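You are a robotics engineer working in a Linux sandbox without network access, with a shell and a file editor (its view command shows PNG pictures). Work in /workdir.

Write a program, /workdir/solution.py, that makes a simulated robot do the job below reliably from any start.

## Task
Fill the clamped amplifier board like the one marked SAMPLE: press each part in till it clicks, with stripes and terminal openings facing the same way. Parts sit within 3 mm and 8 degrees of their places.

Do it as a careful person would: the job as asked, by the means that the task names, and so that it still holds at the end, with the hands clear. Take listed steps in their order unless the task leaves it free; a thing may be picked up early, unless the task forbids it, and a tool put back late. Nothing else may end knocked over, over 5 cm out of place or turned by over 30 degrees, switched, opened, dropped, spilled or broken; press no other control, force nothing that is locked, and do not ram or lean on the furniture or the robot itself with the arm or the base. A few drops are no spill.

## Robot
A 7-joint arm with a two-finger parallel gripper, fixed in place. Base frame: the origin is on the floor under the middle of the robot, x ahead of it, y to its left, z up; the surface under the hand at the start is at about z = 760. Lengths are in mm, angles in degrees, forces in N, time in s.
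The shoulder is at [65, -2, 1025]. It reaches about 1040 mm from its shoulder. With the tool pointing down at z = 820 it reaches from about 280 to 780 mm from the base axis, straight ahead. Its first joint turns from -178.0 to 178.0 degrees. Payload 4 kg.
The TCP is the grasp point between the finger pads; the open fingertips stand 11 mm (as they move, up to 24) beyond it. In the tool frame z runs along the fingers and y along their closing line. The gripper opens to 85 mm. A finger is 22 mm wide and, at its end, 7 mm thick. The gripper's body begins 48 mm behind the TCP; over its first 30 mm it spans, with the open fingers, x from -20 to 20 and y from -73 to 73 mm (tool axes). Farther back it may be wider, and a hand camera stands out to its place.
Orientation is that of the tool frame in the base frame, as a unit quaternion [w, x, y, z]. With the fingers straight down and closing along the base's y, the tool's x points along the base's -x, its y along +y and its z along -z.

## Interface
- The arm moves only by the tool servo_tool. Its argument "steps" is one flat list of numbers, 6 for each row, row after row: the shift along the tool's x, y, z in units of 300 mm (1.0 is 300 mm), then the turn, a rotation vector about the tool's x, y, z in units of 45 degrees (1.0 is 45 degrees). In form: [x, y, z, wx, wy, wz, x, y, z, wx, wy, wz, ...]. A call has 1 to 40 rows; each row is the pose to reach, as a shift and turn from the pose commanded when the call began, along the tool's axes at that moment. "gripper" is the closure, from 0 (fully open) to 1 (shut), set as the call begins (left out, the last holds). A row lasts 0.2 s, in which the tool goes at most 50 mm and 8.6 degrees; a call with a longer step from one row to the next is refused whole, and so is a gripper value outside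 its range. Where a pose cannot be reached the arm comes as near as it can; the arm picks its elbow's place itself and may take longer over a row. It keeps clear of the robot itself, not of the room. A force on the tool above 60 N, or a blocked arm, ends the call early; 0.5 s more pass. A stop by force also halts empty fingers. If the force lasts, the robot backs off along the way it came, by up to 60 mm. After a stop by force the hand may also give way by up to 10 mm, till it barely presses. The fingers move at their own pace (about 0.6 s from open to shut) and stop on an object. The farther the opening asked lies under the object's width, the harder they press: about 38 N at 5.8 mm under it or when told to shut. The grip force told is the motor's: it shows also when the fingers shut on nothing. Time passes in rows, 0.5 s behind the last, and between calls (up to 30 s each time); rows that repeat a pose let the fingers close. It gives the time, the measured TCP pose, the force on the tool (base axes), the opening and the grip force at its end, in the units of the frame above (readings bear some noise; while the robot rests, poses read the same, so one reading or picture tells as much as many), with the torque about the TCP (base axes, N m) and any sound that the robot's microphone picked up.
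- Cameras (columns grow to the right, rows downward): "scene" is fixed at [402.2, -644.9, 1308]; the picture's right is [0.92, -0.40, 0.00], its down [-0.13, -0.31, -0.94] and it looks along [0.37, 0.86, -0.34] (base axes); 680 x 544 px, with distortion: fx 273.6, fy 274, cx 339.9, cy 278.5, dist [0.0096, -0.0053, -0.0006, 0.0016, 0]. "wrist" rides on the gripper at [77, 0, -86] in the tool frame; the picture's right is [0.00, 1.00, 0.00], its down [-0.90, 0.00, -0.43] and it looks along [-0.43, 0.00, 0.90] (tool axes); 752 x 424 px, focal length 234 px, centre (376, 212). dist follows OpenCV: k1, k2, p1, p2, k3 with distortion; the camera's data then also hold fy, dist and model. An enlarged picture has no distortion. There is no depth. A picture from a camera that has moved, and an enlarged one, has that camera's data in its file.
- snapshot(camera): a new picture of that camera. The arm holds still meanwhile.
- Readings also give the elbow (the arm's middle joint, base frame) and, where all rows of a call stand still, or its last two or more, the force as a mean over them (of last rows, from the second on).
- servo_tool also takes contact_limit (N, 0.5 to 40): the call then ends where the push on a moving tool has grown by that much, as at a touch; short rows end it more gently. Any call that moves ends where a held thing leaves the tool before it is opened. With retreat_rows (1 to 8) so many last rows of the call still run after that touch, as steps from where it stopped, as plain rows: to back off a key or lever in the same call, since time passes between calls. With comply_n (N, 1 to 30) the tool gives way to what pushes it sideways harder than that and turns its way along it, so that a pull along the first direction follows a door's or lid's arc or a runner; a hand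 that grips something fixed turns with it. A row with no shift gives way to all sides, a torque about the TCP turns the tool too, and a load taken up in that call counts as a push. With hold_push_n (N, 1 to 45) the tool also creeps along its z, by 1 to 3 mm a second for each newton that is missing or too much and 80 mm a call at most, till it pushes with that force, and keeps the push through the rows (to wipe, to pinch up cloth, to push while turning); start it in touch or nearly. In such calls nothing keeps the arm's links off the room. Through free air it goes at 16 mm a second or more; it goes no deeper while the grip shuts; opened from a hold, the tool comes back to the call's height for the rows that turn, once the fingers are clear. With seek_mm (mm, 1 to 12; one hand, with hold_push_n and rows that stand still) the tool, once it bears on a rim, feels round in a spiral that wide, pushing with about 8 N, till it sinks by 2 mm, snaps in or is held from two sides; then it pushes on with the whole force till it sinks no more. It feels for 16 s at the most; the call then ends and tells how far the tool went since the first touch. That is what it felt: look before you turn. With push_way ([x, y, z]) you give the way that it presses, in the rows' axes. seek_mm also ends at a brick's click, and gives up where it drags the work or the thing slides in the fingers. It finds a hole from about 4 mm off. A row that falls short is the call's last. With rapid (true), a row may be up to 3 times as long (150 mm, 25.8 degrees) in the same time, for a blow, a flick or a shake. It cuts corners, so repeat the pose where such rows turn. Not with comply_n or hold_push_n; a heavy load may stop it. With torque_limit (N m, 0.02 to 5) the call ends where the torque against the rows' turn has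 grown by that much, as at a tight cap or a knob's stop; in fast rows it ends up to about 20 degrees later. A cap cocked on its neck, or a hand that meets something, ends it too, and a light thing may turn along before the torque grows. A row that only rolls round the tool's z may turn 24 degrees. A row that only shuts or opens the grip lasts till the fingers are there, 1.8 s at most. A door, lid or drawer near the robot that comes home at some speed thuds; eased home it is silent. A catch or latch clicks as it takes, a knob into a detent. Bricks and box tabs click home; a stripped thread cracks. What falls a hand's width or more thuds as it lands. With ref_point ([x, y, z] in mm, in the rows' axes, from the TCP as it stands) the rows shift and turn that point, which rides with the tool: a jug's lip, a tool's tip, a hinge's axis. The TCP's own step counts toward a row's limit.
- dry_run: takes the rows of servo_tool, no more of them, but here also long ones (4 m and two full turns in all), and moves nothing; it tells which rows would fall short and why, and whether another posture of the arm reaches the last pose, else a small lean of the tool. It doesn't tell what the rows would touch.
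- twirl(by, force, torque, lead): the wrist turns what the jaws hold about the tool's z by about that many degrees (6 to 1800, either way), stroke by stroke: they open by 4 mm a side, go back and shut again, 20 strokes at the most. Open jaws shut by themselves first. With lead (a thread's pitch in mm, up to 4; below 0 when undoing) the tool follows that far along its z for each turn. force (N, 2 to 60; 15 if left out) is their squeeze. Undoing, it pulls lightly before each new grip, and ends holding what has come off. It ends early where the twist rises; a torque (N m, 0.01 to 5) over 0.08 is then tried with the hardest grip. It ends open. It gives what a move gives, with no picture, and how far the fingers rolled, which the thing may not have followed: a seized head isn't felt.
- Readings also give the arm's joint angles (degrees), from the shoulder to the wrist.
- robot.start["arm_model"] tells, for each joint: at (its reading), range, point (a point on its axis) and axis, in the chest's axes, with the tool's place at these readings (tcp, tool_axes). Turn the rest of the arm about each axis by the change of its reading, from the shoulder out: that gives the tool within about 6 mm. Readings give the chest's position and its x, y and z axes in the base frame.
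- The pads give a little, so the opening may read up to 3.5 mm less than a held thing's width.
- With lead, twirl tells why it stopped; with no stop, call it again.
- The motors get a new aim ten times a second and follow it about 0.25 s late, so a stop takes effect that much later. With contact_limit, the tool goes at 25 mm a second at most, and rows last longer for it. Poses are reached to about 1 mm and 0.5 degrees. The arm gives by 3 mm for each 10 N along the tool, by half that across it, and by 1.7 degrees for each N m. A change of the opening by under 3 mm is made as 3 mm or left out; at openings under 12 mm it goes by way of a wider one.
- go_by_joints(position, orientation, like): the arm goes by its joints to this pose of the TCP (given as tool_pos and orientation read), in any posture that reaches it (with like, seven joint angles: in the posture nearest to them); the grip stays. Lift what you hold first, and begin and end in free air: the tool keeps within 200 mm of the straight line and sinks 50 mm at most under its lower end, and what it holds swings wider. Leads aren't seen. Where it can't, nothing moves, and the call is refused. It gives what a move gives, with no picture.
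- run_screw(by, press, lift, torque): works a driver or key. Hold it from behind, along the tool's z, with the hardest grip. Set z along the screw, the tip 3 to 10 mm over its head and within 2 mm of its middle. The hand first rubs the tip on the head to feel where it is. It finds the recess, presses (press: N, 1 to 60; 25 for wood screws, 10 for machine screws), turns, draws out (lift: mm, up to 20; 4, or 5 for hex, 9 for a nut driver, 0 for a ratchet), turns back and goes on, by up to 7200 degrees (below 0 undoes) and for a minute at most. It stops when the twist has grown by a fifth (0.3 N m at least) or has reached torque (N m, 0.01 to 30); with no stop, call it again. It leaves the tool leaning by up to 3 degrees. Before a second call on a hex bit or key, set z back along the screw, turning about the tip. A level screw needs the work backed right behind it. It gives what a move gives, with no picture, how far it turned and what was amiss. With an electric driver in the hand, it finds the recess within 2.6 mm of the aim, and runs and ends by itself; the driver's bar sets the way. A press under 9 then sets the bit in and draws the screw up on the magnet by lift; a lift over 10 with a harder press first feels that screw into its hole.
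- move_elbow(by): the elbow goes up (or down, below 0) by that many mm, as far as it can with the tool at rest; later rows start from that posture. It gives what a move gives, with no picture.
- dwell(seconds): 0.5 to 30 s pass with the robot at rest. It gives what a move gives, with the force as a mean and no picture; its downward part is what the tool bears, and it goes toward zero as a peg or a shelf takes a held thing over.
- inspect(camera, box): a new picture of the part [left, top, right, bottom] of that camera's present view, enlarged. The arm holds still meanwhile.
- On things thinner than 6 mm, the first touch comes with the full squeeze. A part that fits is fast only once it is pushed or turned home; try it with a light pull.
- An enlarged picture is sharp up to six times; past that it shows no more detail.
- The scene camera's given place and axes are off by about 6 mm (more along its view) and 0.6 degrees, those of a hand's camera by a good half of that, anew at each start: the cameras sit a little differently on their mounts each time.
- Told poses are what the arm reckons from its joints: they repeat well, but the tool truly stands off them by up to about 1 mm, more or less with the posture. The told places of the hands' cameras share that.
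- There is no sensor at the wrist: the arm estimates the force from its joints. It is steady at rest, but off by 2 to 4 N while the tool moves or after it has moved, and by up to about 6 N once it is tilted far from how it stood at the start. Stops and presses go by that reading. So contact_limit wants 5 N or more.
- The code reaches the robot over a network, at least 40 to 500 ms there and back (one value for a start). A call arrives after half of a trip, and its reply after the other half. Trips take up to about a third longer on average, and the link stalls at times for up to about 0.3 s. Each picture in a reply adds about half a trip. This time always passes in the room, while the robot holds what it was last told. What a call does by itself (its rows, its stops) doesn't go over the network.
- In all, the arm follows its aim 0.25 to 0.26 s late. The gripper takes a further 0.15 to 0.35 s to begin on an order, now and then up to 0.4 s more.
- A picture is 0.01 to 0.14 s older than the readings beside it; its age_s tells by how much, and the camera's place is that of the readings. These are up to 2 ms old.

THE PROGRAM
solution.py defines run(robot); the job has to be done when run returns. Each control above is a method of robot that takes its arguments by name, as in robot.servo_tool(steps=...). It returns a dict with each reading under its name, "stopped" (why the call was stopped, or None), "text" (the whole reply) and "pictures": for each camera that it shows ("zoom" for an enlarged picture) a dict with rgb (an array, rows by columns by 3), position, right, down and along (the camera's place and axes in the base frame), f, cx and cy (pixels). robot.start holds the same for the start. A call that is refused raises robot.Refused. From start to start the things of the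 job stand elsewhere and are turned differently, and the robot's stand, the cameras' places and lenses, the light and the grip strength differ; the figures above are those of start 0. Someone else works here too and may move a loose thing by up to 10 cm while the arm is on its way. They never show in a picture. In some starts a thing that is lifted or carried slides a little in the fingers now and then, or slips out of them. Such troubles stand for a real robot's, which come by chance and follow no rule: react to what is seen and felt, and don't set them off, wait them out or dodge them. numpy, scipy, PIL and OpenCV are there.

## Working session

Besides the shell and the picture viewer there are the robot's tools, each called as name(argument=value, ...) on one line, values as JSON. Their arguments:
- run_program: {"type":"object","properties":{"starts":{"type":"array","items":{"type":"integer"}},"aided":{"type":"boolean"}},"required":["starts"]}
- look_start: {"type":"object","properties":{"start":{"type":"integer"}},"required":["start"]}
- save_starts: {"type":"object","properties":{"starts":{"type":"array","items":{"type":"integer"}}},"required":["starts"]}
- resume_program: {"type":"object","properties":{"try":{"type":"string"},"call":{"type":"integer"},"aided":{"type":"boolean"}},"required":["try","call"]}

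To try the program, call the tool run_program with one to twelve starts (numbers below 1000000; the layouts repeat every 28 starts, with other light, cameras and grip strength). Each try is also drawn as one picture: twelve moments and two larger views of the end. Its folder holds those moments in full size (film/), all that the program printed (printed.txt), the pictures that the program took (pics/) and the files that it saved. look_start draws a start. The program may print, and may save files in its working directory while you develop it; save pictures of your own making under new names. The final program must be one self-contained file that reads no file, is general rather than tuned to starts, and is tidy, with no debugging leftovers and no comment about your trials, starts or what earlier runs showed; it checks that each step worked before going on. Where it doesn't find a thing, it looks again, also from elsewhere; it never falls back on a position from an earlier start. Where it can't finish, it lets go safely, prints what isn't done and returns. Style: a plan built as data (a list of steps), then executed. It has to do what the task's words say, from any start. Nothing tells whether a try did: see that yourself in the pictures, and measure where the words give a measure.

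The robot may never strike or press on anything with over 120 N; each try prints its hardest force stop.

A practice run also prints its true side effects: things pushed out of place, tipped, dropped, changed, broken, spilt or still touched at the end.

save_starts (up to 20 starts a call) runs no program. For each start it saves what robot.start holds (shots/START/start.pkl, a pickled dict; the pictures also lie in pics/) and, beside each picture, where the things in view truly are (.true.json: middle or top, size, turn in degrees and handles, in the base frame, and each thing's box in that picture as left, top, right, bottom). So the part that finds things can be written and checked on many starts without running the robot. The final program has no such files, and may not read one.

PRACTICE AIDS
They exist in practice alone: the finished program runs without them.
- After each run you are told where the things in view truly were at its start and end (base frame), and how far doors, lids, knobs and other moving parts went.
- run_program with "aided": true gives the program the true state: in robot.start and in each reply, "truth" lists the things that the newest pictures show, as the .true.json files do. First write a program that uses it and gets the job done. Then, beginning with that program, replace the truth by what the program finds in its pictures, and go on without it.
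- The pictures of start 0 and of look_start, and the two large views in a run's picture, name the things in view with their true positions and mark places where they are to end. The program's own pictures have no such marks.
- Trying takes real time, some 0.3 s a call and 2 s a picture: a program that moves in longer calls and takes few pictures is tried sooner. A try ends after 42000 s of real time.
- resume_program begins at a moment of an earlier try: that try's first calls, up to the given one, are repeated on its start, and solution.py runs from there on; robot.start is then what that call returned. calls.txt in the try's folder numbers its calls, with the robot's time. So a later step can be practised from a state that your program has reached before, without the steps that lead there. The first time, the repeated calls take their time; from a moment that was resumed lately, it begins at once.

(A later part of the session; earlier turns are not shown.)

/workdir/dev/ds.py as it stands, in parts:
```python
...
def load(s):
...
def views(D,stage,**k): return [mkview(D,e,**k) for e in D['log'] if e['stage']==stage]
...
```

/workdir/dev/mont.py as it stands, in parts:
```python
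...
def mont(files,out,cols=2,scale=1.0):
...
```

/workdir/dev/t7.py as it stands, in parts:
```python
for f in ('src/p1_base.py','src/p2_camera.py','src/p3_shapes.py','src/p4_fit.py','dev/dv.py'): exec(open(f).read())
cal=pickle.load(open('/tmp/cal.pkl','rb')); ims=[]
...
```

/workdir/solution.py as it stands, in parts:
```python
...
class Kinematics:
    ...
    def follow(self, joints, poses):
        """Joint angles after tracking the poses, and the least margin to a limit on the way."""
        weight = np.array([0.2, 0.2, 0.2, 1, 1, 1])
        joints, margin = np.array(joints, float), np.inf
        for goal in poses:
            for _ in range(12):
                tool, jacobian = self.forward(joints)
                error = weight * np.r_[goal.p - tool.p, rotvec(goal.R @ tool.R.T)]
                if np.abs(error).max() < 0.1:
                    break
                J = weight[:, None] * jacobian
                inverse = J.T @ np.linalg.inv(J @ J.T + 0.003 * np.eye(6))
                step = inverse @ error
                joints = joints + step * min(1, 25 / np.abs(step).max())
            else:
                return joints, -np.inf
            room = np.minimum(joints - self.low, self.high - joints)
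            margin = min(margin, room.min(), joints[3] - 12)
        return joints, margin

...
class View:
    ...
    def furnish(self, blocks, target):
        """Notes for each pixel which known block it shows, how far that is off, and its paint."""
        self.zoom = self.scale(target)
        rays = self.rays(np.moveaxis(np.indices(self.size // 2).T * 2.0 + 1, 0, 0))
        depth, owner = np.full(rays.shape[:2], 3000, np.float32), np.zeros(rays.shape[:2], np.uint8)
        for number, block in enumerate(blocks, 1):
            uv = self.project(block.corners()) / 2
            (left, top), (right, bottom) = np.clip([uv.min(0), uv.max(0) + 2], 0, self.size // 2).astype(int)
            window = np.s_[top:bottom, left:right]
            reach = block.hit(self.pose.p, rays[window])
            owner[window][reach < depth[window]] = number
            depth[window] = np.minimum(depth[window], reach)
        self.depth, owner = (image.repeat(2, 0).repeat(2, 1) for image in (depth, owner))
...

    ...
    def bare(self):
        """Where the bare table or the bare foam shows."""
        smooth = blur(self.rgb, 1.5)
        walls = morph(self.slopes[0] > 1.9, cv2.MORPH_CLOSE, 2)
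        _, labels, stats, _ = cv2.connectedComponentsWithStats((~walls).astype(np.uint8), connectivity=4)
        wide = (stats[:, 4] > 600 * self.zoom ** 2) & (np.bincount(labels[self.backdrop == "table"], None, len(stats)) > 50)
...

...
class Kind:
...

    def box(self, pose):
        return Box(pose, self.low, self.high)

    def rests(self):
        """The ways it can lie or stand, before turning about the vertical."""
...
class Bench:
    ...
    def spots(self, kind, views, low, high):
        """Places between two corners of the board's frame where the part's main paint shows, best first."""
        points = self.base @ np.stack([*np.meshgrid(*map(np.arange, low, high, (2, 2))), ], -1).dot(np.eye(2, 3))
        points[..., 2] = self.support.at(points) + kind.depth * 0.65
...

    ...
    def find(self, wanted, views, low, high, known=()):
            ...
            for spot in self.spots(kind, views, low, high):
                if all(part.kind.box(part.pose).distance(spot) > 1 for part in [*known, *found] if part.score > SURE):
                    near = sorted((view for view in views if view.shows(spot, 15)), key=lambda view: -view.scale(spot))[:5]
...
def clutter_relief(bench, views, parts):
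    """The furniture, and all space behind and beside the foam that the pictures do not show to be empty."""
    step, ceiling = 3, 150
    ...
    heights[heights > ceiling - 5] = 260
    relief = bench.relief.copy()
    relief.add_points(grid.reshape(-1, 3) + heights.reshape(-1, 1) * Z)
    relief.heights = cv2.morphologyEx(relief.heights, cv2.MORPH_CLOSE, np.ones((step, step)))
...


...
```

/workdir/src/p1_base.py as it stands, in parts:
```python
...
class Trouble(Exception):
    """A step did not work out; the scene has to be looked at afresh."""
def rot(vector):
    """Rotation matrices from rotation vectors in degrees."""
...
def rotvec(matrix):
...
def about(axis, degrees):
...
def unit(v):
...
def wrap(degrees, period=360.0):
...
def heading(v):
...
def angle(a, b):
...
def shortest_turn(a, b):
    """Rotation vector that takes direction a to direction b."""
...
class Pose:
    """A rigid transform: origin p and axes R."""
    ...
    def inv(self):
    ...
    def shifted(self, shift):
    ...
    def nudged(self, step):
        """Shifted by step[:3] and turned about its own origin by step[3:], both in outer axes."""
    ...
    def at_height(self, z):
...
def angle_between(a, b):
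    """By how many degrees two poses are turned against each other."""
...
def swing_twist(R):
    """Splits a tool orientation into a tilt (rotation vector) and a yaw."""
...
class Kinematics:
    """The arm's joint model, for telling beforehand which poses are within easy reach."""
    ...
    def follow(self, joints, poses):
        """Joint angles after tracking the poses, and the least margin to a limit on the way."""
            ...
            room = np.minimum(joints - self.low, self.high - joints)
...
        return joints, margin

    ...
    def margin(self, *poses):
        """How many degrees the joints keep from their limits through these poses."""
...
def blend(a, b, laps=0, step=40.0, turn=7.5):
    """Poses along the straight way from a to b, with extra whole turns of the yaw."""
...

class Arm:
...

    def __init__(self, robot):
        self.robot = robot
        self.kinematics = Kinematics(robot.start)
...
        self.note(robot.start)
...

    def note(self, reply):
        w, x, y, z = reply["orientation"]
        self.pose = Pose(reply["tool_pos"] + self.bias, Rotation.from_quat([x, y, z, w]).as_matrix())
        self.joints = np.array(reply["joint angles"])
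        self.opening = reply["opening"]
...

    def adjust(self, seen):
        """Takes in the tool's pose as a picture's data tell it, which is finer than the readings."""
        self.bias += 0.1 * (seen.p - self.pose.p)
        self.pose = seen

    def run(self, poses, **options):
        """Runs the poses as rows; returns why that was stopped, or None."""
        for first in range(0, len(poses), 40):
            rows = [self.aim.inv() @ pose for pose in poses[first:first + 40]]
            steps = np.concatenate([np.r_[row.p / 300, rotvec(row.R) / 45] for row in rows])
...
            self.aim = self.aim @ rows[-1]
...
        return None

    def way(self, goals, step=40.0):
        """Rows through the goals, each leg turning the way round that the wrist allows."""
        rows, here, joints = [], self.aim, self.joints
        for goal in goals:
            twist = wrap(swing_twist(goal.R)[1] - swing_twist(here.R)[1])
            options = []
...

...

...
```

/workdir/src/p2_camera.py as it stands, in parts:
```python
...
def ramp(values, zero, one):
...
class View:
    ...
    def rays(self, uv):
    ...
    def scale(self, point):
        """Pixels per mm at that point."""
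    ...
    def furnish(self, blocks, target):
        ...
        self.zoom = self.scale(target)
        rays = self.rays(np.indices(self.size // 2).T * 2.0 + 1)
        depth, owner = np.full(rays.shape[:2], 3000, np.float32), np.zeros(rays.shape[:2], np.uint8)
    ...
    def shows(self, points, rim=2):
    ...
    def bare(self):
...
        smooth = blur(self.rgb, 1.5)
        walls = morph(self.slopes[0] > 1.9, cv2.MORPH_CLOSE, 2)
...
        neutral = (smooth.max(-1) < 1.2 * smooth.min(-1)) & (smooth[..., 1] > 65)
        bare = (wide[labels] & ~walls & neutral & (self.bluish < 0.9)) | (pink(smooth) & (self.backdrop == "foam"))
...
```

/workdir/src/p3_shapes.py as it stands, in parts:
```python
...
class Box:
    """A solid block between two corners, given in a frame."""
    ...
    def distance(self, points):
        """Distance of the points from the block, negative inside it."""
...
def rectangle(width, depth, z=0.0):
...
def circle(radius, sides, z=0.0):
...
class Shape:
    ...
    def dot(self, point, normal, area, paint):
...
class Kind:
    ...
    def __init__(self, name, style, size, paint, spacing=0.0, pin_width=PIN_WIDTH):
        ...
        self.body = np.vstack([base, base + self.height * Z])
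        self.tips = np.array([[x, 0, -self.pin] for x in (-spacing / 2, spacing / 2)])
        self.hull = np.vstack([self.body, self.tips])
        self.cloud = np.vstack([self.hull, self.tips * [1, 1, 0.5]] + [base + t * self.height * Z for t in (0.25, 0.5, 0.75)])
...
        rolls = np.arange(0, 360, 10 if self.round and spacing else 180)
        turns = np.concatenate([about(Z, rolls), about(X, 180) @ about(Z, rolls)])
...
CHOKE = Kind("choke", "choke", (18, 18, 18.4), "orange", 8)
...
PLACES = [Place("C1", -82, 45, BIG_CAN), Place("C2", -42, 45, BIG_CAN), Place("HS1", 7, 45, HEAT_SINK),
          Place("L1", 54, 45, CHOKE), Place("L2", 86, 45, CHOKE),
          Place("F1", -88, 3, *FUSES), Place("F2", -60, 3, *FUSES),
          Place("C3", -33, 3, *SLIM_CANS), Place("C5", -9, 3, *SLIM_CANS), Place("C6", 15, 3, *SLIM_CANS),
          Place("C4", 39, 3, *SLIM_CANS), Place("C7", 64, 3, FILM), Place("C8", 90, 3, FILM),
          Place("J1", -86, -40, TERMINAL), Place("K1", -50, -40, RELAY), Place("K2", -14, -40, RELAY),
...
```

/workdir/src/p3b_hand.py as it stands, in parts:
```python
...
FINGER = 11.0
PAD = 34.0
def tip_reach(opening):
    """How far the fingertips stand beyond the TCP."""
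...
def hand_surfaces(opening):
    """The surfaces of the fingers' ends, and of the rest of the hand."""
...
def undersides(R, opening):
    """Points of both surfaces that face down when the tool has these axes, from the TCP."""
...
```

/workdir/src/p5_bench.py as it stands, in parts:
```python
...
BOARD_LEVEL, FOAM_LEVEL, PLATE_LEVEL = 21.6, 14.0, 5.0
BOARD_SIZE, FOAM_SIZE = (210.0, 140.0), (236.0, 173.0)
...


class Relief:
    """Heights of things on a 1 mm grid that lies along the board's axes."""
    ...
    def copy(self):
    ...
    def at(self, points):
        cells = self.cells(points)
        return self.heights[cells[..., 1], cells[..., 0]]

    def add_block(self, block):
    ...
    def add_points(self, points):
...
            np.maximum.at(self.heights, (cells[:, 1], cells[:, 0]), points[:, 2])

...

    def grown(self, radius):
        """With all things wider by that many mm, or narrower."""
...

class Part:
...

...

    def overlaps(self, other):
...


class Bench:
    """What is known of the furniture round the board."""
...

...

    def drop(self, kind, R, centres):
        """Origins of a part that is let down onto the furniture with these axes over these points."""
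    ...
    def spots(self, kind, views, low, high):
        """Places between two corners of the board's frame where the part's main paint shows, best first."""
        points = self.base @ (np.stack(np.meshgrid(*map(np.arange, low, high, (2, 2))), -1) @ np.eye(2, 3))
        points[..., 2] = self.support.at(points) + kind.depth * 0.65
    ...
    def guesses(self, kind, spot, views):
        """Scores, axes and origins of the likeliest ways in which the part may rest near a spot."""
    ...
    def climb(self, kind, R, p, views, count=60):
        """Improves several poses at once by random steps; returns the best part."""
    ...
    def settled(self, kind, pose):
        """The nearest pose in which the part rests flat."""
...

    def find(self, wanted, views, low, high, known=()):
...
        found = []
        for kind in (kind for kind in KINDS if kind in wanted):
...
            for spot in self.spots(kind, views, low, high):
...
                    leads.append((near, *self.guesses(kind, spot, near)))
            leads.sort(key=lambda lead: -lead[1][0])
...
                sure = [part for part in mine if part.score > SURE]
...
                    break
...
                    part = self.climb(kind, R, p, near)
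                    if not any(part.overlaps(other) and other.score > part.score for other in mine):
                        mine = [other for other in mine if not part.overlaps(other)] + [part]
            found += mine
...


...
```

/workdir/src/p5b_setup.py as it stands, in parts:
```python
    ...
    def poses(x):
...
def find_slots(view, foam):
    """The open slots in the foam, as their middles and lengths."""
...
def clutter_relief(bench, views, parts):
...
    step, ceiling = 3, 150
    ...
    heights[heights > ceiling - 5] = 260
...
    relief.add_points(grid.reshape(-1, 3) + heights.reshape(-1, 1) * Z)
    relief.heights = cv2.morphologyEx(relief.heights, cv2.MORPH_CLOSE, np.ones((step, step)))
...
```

```bash
cd /workdir && python - <<'E'
s=open('src/p1_base.py').read()
a=s.index('class Arm:')
s=s[:a]+'''class Arm:
    """Moves the tool along poses given in the base frame; `aim` is the pose that was last commanded."""

    def __init__(self, robot):
        self.robot = robot
        self.kinematics = Kinematics(robot.start)
        self.bias, self.clicks = np.zeros(3), 0
        self.note(robot.start)
        self.aim, self.samples = self.pose, 1

    def note(self, reply):
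        w, x, y, z = reply["orientation"]
        self.pose = Pose(reply["tool_pos"] + self.bias, Rotation.from_quat([x, y, z, w]).as_matrix())
        self.joints = np.array(reply["joint angles"])
        self.opening = reply["opening"]
        self.clicks += any(sound in str(reply.get("heard")) for sound in ("snap", "click"))

    def adjust(self, seen):
        """Takes in the tool's pose as a picture's data tell it, which is finer than the readings."""
        self.bias += 0.1 * (seen.p - self.pose.p)
        self.pose = seen

    def run(self, poses, **options):
        """Runs the poses as rows; returns why that was stopped, or None."""
        for first in range(0, len(poses), 40):
            rows = [self.aim.inv() @ pose for pose in poses[first:first + 40]]
            steps = np.concatenate([np.r_[row.p / 300, rotvec(row.R) / 45] for row in rows])
            reply = self.robot.servo_tool(steps=steps.tolist(), **options)
            self.note(reply)
            self.aim = self.aim @ rows[-1]
            if reply["stopped"] or np.linalg.norm(self.aim.p - self.pose.p) > 8:
                self.aim, self.samples = self.pose, 0
                return reply["stopped"] or "it fell short"
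        return None

    def way(self, goals, step=40.0):
        """Rows through the goals, each leg turning the way round that the wrist allows."""
        rows, here, joints = [], self.aim, self.joints
        for goal in goals:
            twist = wrap(swing_twist(goal.R)[1] - swing_twist(here.R)[1])
            options = []
            for laps in (0, -np.sign(twist)):
                leg = blend(here, goal, laps, step)
                options.append((*self.kinematics.follow(joints, leg[:-1:2] + leg[-1:]), leg))
                if options[-1][1] > 0:
                    break
            joints, _, leg = max(options, key=lambda option: option[1])
            rows, here = rows + leg, goal
        return rows

    def move(self, *goals, step=40.0, **options):
        """Goes through free air, where the readings also tell what pose is commanded."""
        stopped = self.run(self.way(goals, step), **options)
        if stopped:
            raise Trouble(f"the arm was stopped on its way: {stopped}")
        error = np.r_[self.pose.p - self.aim.p, rotvec(self.pose.R @ self.aim.R.T)]
        self.samples = 1 if np.abs(error).max() > 1.6 else min(self.samples + 1, 4)
        self.aim = self.aim.nudged(error / self.samples)

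    def lower(self, goal, past=0.0, limit=6.0):
        """Goes straight down to `past` mm under the goal, or to a touch; returns the height left above the goal."""
        start = (self.aim.p - goal.p)[2]
        heights = np.r_[np.arange(start - 3, 9, -3), np.arange(min(start - 1, 8), -past, -1.0), -past]
        if self.run([goal.shifted(height * Z) for height in heights], contact_limit=limit):
            self.aim = goal.at_height(self.pose.p[2])
        return (self.pose.p - goal.p)[2]

    def rise(self, height):
        """Goes straight up, gently at first."""
        start = self.aim
        stopped = self.run([start.shifted(z * Z) for z in (2, 5, 10, 18, 30, 55, 80) if z < height]
                           + [start.shifted(height * Z)])
        if stopped:
            raise Trouble(f"the arm could not rise: {stopped}")

    def seek(self, force):
        """Feels round for an opening underneath and pushes down into it."""
        self.run([self.aim] * 2, hold_push_n=force, seek_mm=3, push_way=(-self.aim.R[2]).tolist())
        self.aim, self.samples = self.pose, 0

    def open_to(self, opening):
        self.run([self.aim], gripper=closure(opening))

    def raise_elbow(self):
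        if abs(self.joints[2]) > 25:
            self.note(self.robot.move_elbow(by=150))


def closure(opening):
    """The gripper's setting for an opening."""
    return float(np.clip(1 - (opening - 0.4) / 85, 0, 1))
'''
s=s.replace("margin = min(margin, room.min(), joints[3] - 12)","margin = min(margin, room.min(), joints[3] - 12, joints[5] - 6)")
open('src/p1_base.py','w').write(s)

s=open('src/p2_camera.py').read()
old=s[s.index("        _, labels, stats, _ = cv2.connectedComponentsWithStats((~walls)"):s.index("        neutral = (smooth.max(-1) < 1.2")]
s=s.replace(old,'''        count, labels = cv2.connectedComponents((~walls).astype(np.uint8), connectivity=4)
        table = (self.backdrop == "table") & ~walls
        gap = cv2.distanceTransform(np.isin(self.backdrop, ("table", "hand")).astype(np.uint8), cv2.DIST_L2, 3)
        area, border = (np.bincount(labels[mask], None, count) / self.zoom ** 2
                        for mask in (table, table & (gap < 12 * self.zoom)))
        wide = (area > 600) & ((border > 150) | (area == area.max()))
''')
s=s.replace('"""Where the bare table or the bare foam shows."""','"""Where the bare foam shows, or the bare table: a wide, plain stretch that reaches the furniture."""')
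s=s.replace("self.rays(np.moveaxis(np.indices(self.size // 2).T * 2.0 + 1, 0, 0))","self.rays(np.indices(self.size // 2).T * 2.0 + 1)")
open('src/p2_camera.py','w').write(s)

s=open('src/p5_bench.py').read()
a=s.index('    def find(self')
s=s[:a]+'''    def find(self, wanted, views, low, high, known=()):
        """All that looks like one of the wanted kinds between two corners of the board's frame, best first."""
        found = []
        for kind in (kind for kind in KINDS if kind in wanted):
            leads, mine, count = [], [], wanted.count(kind)
            for spot in self.spots(kind, views, low, high):
                near = nearest(views, spot)
                if len(near) > 1 and all(part.box.distance(spot) > 1 for part in [*known, *found] if part.score > SURE):
                    leads.append((near, *self.guesses(kind, spot, near)))
            leads.sort(key=lambda lead: -lead[1][0])
            for near, scores, R, p in leads:
                sure = [part for part in mine if part.score > SURE]
                if len(sure) >= count and scores[0] < 0.85 * leads[count - 1][1][0]:
                    break
                if not any(map(Part(kind, Pose(p[0], R[0])).overlaps, sure)):
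                    part = self.climb(kind, R, p, near)
                    if not any(part.overlaps(other) and other.score > part.score for other in mine):
                        mine = [other for other in mine if not part.overlaps(other)] + [part]
            found += mine
        return sorted((part for part in found if part.score > LIKELY), key=lambda part: -part.score)


def nearest(views, spot):
    """The pictures that show a spot largest."""
    return sorted((view for view in views if view.shows(spot, 15)), key=lambda view: -view.scale(spot))[:5]
'''
s=s.replace("BOARD_SIZE, FOAM_SIZE = (210.0, 140.0), (236.0, 173.0)\n","BOARD_SIZE, FOAM_SIZE = (210.0, 140.0), (236.0, 173.0)\nSURE, LIKELY = 0.62, 0.3\n")
old=s[s.index('class Part:'):s.index('class Bench:')]
s=s.replace(old,'''class Part:
    """A part as last seen; `origin` tells who put it there: None, or the name of the move."""

    def __init__(self, kind, pose, score=1.0, origin=None):
        self.kind, self.pose, self.score, self.origin = kind, pose, score, origin
        self.centre, self.box = pose @ kind.middle, Box(pose, kind.low, kind.high)
        self.upright = pose.R[2, 2] > 0.9

    def overlaps(self, other):
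        return min(self.box.distance(other.centre), other.box.distance(self.centre)) < 1.5


''')
s=s.replace("np.stack([*np.meshgrid(*map(np.arange, low, high, (2, 2))), ], -1).dot(np.eye(2, 3))","(np.stack(np.meshgrid(*map(np.arange, low, high, (2, 2))), -1) @ np.eye(2, 3))")
s=s.replace('''    def drop(self, kind, R, centres):''','''    def on_foam(self, point):
        return (np.abs((self.foam.inv() @ point)[:2]) < np.divide(FOAM_SIZE, 2)).all()

    def drop(self, kind, R, centres):''')
s=s.replace('''    def grown(self, radius):''','''    def add_part(self, part):
        self.add_points(part.pose @ part.kind.points)

    def grown(self, radius):''')
s=s.replace('''        cells = self.cells(points)
        np.maximum.at(self.heights, (cells[:, 1], cells[:, 0]), points[:, 2])
''','''        for shift in rectangle(0.8, 0.8):
            cells = self.cells(points + shift)
            np.maximum.at(self.heights, (cells[:, 1], cells[:, 0]), points[:, 2])
''')
open('src/p5_bench.py','w').write(s)

s=open('src/p3_shapes.py').read()
s=s.replace('''    def box(self, pose):
        return Box(pose, self.low, self.high)

''','')
s=s.replace('''        rolls = np.arange(0, 360, 10 if''','''        self.points = np.vstack([self.fine.skin[:, :3]] + [self.tips * [1, 1, t] for t in np.linspace(0.2, 1, 5)])
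        rolls = np.arange(0, 360, 10 if''')
s=s.replace("self.tips = np.array([[x, 0, -self.pin] for x in (-spacing / 2, spacing / 2)])","self.tips = np.array([[x, 0, -self.pin] for x in (-spacing / 2, spacing / 2)])")
open('src/p3_shapes.py','w').write(s)
s=open('src/p5b_setup.py').read()
s=s.replace("part.kind.box(part.pose).distance","part.box.distance")
s=s.replace('''    """The furniture, and all space behind and beside the foam that the pictures do not show to be empty."""''','''    """All space behind and beside the foam that the pictures do not show to be empty."""''')
s=s.replace("    relief = bench.relief.copy()\n","    relief = Relief(bench.board, bench.table)\n")
open('src/p5b_setup.py','w').write(s)
E
cat > src/p7_plan.py <<'E'


# ---------------------------------------------------------------- planning moves

CLEARANCES = [(4.0, 6), (3.0, 3), (2.0, 2), (1.5, 1), (1.5, 0)]  # play of each jaw, berth round other things
SKIM, HEADROOM = 0.8, 5.0  # least gap under the fingers, and under the rest of the hand
TURNING = (45, 50, 55, 60, 64)


class Move:
    """One way to shift a part: 'insert', 'stand' or 'lay' it, so that its direction `up` points up.

    The fingers lean by one of `leans` when they take it and may reach `overhang` mm below its new underside.
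    """

    def __init__(self, name, up, leans, overhang, targets):
        self.name, self.up, self.leans, self.overhang, self.targets = name, up, leans, overhang, targets


class Grip:
    """A way to take a part: the tool's pose, the opening before, the width held, the overhang and the merit."""

    def __init__(self, tool, opening, width, overhang, merit):
        self.tool, self.opening, self.width, self.overhang, self.merit = tool, opening, width, overhang, merit


def closing_ways(part, move):
    """Nearly level directions for the jaws, each with a penalty."""
    R, level = part.pose.R, circle(1, 24)[:12]
    if not part.kind.round:
        own = list(R.T)
    elif abs(R[2, 2]) < 0.9:
        own = [R[:, 2], unit(np.cross(R[:, 2], Z))]
    else:
        own = list(level @ R.T)
    ways = [(way, 0.25 * abs(way @ R[:, 2]) + 0.2 * abs(way @ R[:, 0]) * (move.name == "insert" and part.kind.pin > 0))
            for way in own if abs(way[2]) < 0.35 and abs(way @ R @ move.up) < 0.1]
    if move.name == "lay" and (R @ move.up)[2] > 0.7:
        askew = [(way, np.degrees(np.arccos(min(np.abs(np.dot(own, way)).max(), 1)))) for way in level]
        ways += [(way, 0.3 + 0.005 * off) for way, off in askew if off > 6]
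    return ways


def grips(part, move, relief, play):
    """The best grip for each direction of the jaws and each lean, best first."""
    points, up = part.pose @ part.kind.points, part.pose.R @ move.up
    underside, found = (part.pose @ part.kind.body @ up).min(), []
    slides, lifts = np.arange(-24, 24.1, 1.0), np.array([0, 1, 2, 3, 4, 6, 9, 13, 18])
    for way, penalty in closing_ways(part, move):
        along = points @ way
        width = np.ptp(along)
        opening = max(width + 2 * play, 12.5)
        middle = part.centre + way * (along.min() + width / 2 - part.centre @ way)
        faces = [face[::len(face) // 90 + 1]
                 for face in (points[along < along.min() + 0.2], points[along > along.max() - 0.2])]
        for side, lean in product((way, -way), move.leans):
            down = unit(side * side[2] - Z)
            R = np.column_stack([np.cross(side, down), side, down]) @ about(Y, lean)
            if R[:, 2] @ up > -0.42:
                continue
            tip = tip_reach(width)
            spots = middle - tip * R[:, 2] + slides[:, None] * unit(np.cross(side, Z))
            fingers, palm = (np.vstack(pair) for pair in zip(undersides(R, opening), undersides(R, width)))
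            rise = np.max([(relief.at(spots[:, None] + hand) + gap - spots[:, 2:] - hand[:, 2]).max(1)
                           for hand, gap in ((fingers, SKIM), (palm, HEADROOM))], 0)
            spots = (spots[:, None] + np.add.outer(rise, lifts)[..., None] * -down).reshape(-1, 3)
            bites = [np.minimum(tip - (face @ R[:, 2] - spots @ R[:, 2:]), FINGER - np.abs(face @ R[:, 0] - spots @ R[:, :1]))
                     for face in faces]
            share = np.min([ramp(bite, 0, 3).mean(1) * (bite.max(1) > 1.8) for bite in bites], 0)
            overhang = underside - spots @ up - min((rows[:, :3] @ (up @ R)).min() for rows in hand_surfaces(round(width)))
            intrusion = tip + spots @ R[:, 2] - (points @ R[:, 2]).min()
            merit = np.sqrt(share) - 0.04 * np.maximum(overhang + SKIM, 0) - 0.003 * np.abs(slides).repeat(len(lifts))
            merit[(share < 0.08) | (overhang > move.overhang) | (intrusion > PAD + 1)] = -np.inf
            best = merit.argmax()
            if merit[best] > -np.inf:
                slant = abs(lean) + angle(R[:, 2], -up)
                found.append(Grip(Pose(spots[best], R), opening, width, overhang[best],
                                  merit[best] - penalty - 0.003 * slant))
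    return sorted(found, key=lambda grip: -grip.merit)


class Planner:
    """Chooses how a part is taken and where it is put next."""

    def __init__(self, kinematics, bench, relief, slots=(), shunned=()):
        self.kinematics, self.bench, self.slots, self.shunned = kinematics, bench, slots, shunned
        self.reliefs = {berth: relief.grown(berth) for _, berth in CLEARANCES}

    def reachable(self, tool):
        return self.kinematics.margin(tool, tool.at_height(max(self.bench.table + TRAVEL, tool.p[2] + 30))) > 4

    def free_spots(self):
        """Points on the foam with room round them, clear of the slots and near its middle."""
        spots = self.bench.foam @ (np.stack(np.meshgrid(np.arange(-72, 73, 12), np.arange(-48, 49, 4)), -1).reshape(-1, 2)
                                   @ np.eye(2, 3))
        room = sum(self.reliefs[6].at(spots[:, None] + circle(radius, 24)).max(1) < spots[:, 2] + 1
                   for radius in range(0, 50, 10))
        gap = np.min([np.linalg.norm(spots - middle, axis=1) for middle, _ in self.slots] + [np.full(len(spots), 22)], 0)
        return spots[np.argsort(0.04 * np.linalg.norm(spots - self.bench.foam.p, axis=1) - 10 * room - gap)]

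    def standing(self, kind):
        """Poses in which the part can stand on the foam, with its pins in a slot."""
        foam = self.bench.foam
        if not kind.pin:
            return [Pose(spot, about(Z, yaw)) for spot in self.free_spots()[:60:20] for yaw in range(0, 360, 30)]
        spare = [(length - kind.spacing - kind.pin_width, middle) for middle, length in self.slots]
        spare.sort(key=lambda slot: 0.03 * np.linalg.norm(slot[1] - foam.p) - min(slot[0], 4))
        return [Pose(middle, foam.R @ about(Z, turn)) for play, middle in spare if play > 0 for turn in (0, 180)]

    def lying(self, part, up):
        """Poses in which the part lies on the foam with that direction up and its pins away from the robot."""
        kind, R = part.kind, rot(shortest_turn(up, Z))
        for spot, turn in product(self.free_spots()[:60:20], (25, -25, 50, -50, 0, 80, -80, 110, -110, 150, -150)):
            turned = about(Z, heading(spot) + turn - heading(-R[:, 2])) @ R
            yield Pose(self.bench.drop(kind, turned[None], spot[None])[0], turned)

    def moves(self, part, seat):
        """What can be done with the part as it is, best first, and with how many of the clearances."""
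        kind, bench = part.kind, self.bench
        up = bench.settled(kind, part.pose).R[2]
        stand = cache(lambda: self.standing(kind))
        if part.upright and kind is CHOKE and not part.origin:
            return [(Move("stand", Z, (-30,), -3, stand), 5)]
        if part.upright:
            turns = (0,) if kind.keyed else range(0, 360, 180 if kind.pin else 30)
            leans = (0,) if kind.pin else (0, 15, -15, 30)
            return [(Move("insert", Z, leans, -4, lambda: [bench.board @ seat @ Pose(R=about(Z, turn)) for turn in turns]), 5),
                    (Move("stand", Z, (0, 15, -15, 30, 45), -4 if kind.pin else -1, stand), 5)]
        fetch = Move("lay", up, (0, 15, -15, 30, -30, 45, 60), -0.3, lambda: self.lying(part, up))
        if up[2] < -0.9:
            sides = circle(1, 8) if kind.round else (Y, -Y)
            return [(Move("lay", side, (-45, -35, -28, 45, 55), 0.5, lambda side=side: self.lying(part, side)), 3)
                    for side in sides] + [(fetch, 5)]
        turn = Move("stand", Z, TURNING, 2.2 if kind.pin else 0.3, stand)
        flat = (part.pose.R @ up)[2] > 0.99
        return [(turn, 5 if part.origin else 2)] * int(flat) + [(fetch, 5)]

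    def fits(self, part, move, grip, hold, target):
        """Whether the hand and the part have room at the target, and the arm gets there."""
        tool = (target @ hold.inv()).shifted(max(grip.overhang + SKIM, 0) * Z)
        fingers, palm = (points + tool.p for points in undersides(tool.R, grip.width + 8))
        body = target @ part.kind.body
        relief = self.reliefs[2 if move.name == "insert" else 3]
        return ((fingers[:, 2] - relief.at(fingers)).min() > 0 and (palm[:, 2] - relief.at(palm)).min() > HEADROOM
                and (move.name == "insert" or (body[:, 2] - relief.at(body)).min() > -1) and self.reachable(tool))

    def target(self, part, move, grip, hold):
        """Where the part, held like that, can go; if it is laid down, then so that it can be stood up from there."""
        for target in move.targets():
            if self.fits(part, move, grip, hold, target):
                laid = Part(part.kind, target, origin="lay")
                if move.name != "lay" or abs(target.R[2, 2]) > 0.5 or self.attempt(laid, self.moves(laid, None)[0][0], 1):
                    return target
        return None

    def attempt(self, part, move, levels):
        for play, berth in CLEARANCES[:levels]:
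            for grip in grips(part, move, self.reliefs[berth], play):
                tried = any(angle_between(grip.tool, tool) < 12 and np.linalg.norm(grip.tool.p - tool.p) < 12
                            for tool in self.shunned)
                if not tried and self.reachable(grip.tool):
                    target = self.target(part, move, grip, grip.tool.inv() @ part.pose)
                    if target:
                        return move, grip, target
        return None

    def plan(self, part, seat):
        """The next move for the part, with its grip and its target."""
        for move, levels in self.moves(part, seat):
            found = self.attempt(part, move, levels)
            if found:
                return found
        raise Trouble(f"there is no room to take the {part.kind.name}")
E
cat > /tmp/a.py <<'E'
exec(open('/workdir/dev/ds.py').read())
TRAVEL=105.
exec(open('/workdir/src/p7_plan.py').read())
for s in (6,20):
    D=load(s); D['edge']=-162; D['bench']=B=Bench(D['board'],D['foam'],D['edge'])
    P=[Part(KINDS[k],Pose(p,R),sc) for k,p,R,sc in pickle.load(open(f'/tmp/parts{s}.pkl','rb')) if (B.board.inv()@p)[0]<500 or (B.board.inv()@p)[1]<100]
    if not os.path.exists(f'/tmp/cl{s}.npy'): np.save(f'/tmp/cl{s}.npy',clutter_relief(B,views(D,'survey')+views(D,'bench')+views(D,'sample'),P).heights)
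    C=Relief(B.board,np.maximum(np.load(f'/tmp/cl{s}.npy'),B.relief.heights))
    im=cv2.applyColorMap(np.clip((C.heights-B.table)*4,0,255).astype('u1'),cv2.COLORMAP_TURBO); cv2.imwrite(f'/tmp/c{s}.png',im[::-1][50:700,130:1200])
    slots=find_slots(views(D,'slots')[0],B.foam); K=Kinematics(D['start'])
    for p in P:
        R=C.copy()
        for q in P:
            if q is not p and not (B.on_foam(q.centre) and not B.on_foam(p.centre)): R.add_part(q)
        seat=[pl.at for pl in PLACES if p.kind in pl.kinds][0]; t=time.time(); out=f'{p.kind.name[:9]:9} {(B.foam.inv()@p.centre)[:2].round()} t{angle(p.pose.R[:,2],Z):.0f}: '
        for i in range(4):
            try: m,g,tg=Planner(K,B,R,slots).plan(p,seat)
            except Trouble as e: out+='FAIL'; break
            out+=f'{m.name}(lean {angle(g.tool.R[:,2],-Z):.0f} w{g.width:.0f} play {(g.opening-g.width)/2:.1f} oh {g.overhang:.1f} m {g.merit:.2f}) '
            if m.name=='insert': break
            p=Part(p.kind,tg,origin=m.name)
        print(out,'%.1fs'%(time.time()-t))
mont(['/tmp/c6.png','/tmp/c20.png'],'/tmp/o.png',1,0.7)
E
rm -f /tmp/cl*.npy; python /tmp/a.py
```

```text
choke     [-42. -35.] t0: stand(lean 30 w18 play 4.0 oh -3.7 m 0.60) insert(lean 0 w18 play 4.0 oh -4.8 m 0.81)  0.3s
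relay     [ -6. -44.] t1: insert(lean 0 w20 play 4.0 oh -4.6 m 0.58)  0.0s
heat sink [154.  79.] t89: stand(lean 60 w40 play 4.0 oh -7.2 m 0.13) insert(lean 0 w40 play 4.0 oh -4.8 m 0.62)  0.1s
relay     [ -64. -131.] t90: stand(lean 55 w20 play 4.0 oh -0.7 m 0.31) insert(lean 0 w16 play 4.0 oh -4.8 m 0.76)  0.1s
blue fuse [154. -24.] t90: lay(lean 0 w19 play 4.0 oh -0.8 m 0.73) stand(lean 64 w19 play 4.0 oh 0.8 m -0.03) insert(lean 0 w5 play 4.0 oh -4.9 m 0.67)  1.2s
film capa [-134.  -49.] t90: lay(lean 0 w22 play 4.0 oh -6.0 m 0.10) stand(lean 64 w18 play 4.0 oh -0.7 m 0.22) insert(lean 0 w10 play 4.0 oh -4.8 m 0.75)  1.2s
large cap [-58. 111.] t91: lay(lean 0 w42 play 2.0 oh -8.5 m 0.45) stand(lean 64 w25 play 4.0 oh -2.8 m 0.52) insert(lean 0 w25 play 4.0 oh -4.8 m 0.92)  3.6s
knob      [-159.  -93.] t2: insert(lean 0 w16 play 4.0 oh -6.4 m 0.69)  0.5s
knob      [  79. -140.] t1: insert(lean 0 w16 play 4.0 oh -4.1 m 0.80)  0.5s
green cap [ -20. -124.] t90: stand(lean 45 w13 play 4.0 oh -0.2 m 0.27) insert(lean 0 w13 play 4.0 oh -4.8 m 0.84)  0.1s
choke     [158.  26.] t91: lay(lean 0 w18 play 4.0 oh -1.4 m 0.91) stand(lean 45 w18 play 4.0 oh -0.4 m 0.38) insert(lean 0 w18 play 4.0 oh -4.8 m 0.81)  1.3s
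terminal  [-192. -124.] t89: lay(lean 0 w20 play 4.0 oh -1.1 m 0.88) stand(lean 64 w20 play 4.0 oh 0.3 m 0.23) insert(lean 0 w12 play 4.0 oh -4.8 m 0.75)  1.3s
film capa [  24. -120.] t90: lay(lean 0 w18 play 4.0 oh -0.8 m 0.88) stand(lean 64 w18 play 4.0 oh -0.7 m 0.23) insert(lean 0 w10 play 4.0 oh -4.8 m 0.75)  1.2s
purple ca [-194.  101.] t91: lay(lean 15 w26 play 3.0 oh -1.8 m 0.38) stand(lean 45 w13 play 4.0 oh -0.2 m 0.29) insert(lean 0 w13 play 4.0 oh -4.8 m 0.84)  2.1s
green cap [  64. -102.] t90: stand(lean 55 w13 play 4.0 oh -4.7 m 0.06) insert(lean 0 w13 play 4.0 oh -4.8 m 0.84)  0.1s
purple ca [169. -78.] t90: stand(lean 55 w13 play 4.0 oh -0.7 m 0.32) insert(lean 0 w13 play 4.0 oh -4.8 m 0.84)  0.1s
terminal  [231. -13.] t90: lay(lean 0 w20 play 4.0 oh -0.8 m 0.90) stand(lean 64 w20 play 4.0 oh 0.3 m 0.23) insert(lean 0 w12 play 4.0 oh -4.8 m 0.75)  1.4s
red fuse  [228.  30.] t90: lay(lean 0 w19 play 4.0 oh -0.8 m 0.74) stand(lean 64 w19 play 4.0 oh 0.8 m -0.03) insert(lean 0 w5 play 4.0 oh -4.9 m 0.67)  1.2s
relay     [ -6. -25.] t0: insert(lean 0 w16 play 4.0 oh -4.9 m 0.76)  0.0s
relay     [ 115. -124.] t90: lay(lean 0 w20 play 4.0 oh -8.4 m 0.62) stand(lean 64 w20 play 4.0 oh -0.2 m 0.34) insert(lean 0 w16 play 4.0 oh -4.8 m 0.76)  1.3s
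knob      [ 152. -111.] t1: insert(lean 1 w16 play 4.0 oh -4.0 m 0.81)  0.5s
blue fuse [  23. -100.] t90: lay(lean 0 w20 play 2.0 oh -0.8 m 0.39) stand(lean 64 w19 play 4.0 oh 0.8 m -0.03) insert(lean 0 w5 play 4.0 oh -4.9 m 0.67)  3.4s
heat sink [140.  81.] t89: lay(lean 15 w40 play 4.0 oh -5.3 m 0.52) stand(lean 64 w40 play 4.0 oh -0.7 m 0.43) insert(lean 0 w40 play 4.0 oh -4.8 m 0.62)  1.2s
choke     [-117. -120.] t91: stand(lean 45 w18 play 3.0 oh -0.2 m 0.29) insert(lean 0 w18 play 4.0 oh -4.8 m 0.81)  0.2s
knob      [-173. -108.] t1: insert(lean 0 w16 play 4.0 oh -4.8 m 0.78)  0.5s
large cap [-121.  105.] t90: lay(lean 30 w41 play 4.0 oh -3.6 m 0.27) stand(lean 64 w25 play 4.0 oh -1.8 m 0.53) insert(lean 0 w25 play 4.0 oh -4.8 m 0.92)  1.2s
film capa [ -17. -110.] t90: lay(lean 15 w18 play 4.0 oh -1.5 m 0.56) stand(lean 64 w18 play 4.0 oh -0.7 m 0.22) insert(lean 0 w10 play 4.0 oh -4.8 m 0.75)  1.4s
film capa [56. 21.] t2: insert(lean 2 w10 play 4.0 oh -4.4 m 0.76)  0.0s
purple ca [ -75. -127.] t90: stand(lean 55 w13 play 4.0 oh -0.8 m 0.29) insert(lean 0 w13 play 4.0 oh -4.8 m 0.84)  0.1s
choke     [  28. -127.] t91: stand(lean 64 w18 play 4.0 oh -2.2 m 0.38) insert(lean 0 w18 play 4.0 oh -4.8 m 0.81)  0.1s
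terminal  [-175.  101.] t90: lay(lean 15 w25 play 3.0 oh -1.6 m 0.16) stand(lean 64 w20 play 4.0 oh 0.3 m 0.23) insert(lean 0 w12 play 4.0 oh -4.8 m 0.75)  2.1s
terminal  [159.  33.] t91: lay(lean 0 w20 play 4.0 oh -1.3 m 0.87) stand(lean 64 w20 play 4.0 oh 0.3 m 0.23) insert(lean 0 w12 play 4.0 oh -4.8 m 0.75)  1.2s
purple ca [177. -12.] t90: stand(lean 55 w13 play 4.0 oh -0.7 m 0.35) insert(lean 0 w13 play 4.0 oh -4.8 m 0.84)  0.1s
green cap [-53.  93.] t90: lay(lean 0 w26 play 1.5 oh -0.8 m 0.44) stand(lean 64 w13 play 4.0 oh -1.2 m 0.37) insert(lean 0 w13 play 4.0 oh -4.8 m 0.84)  4.0s
green cap [31. 97.] t91: lay(lean 0 w25 play 4.0 oh -1.0 m 0.49) stand(lean 64 w13 play 4.0 oh -1.2 m 0.38) insert(lean 0 w13 play 4.0 oh -4.8 m 0.84)  1.2s
large cap [ 5. 62.] t0: insert(lean 0 w25 play 4.0 oh -4.3 m 0.92)  0.1s
```

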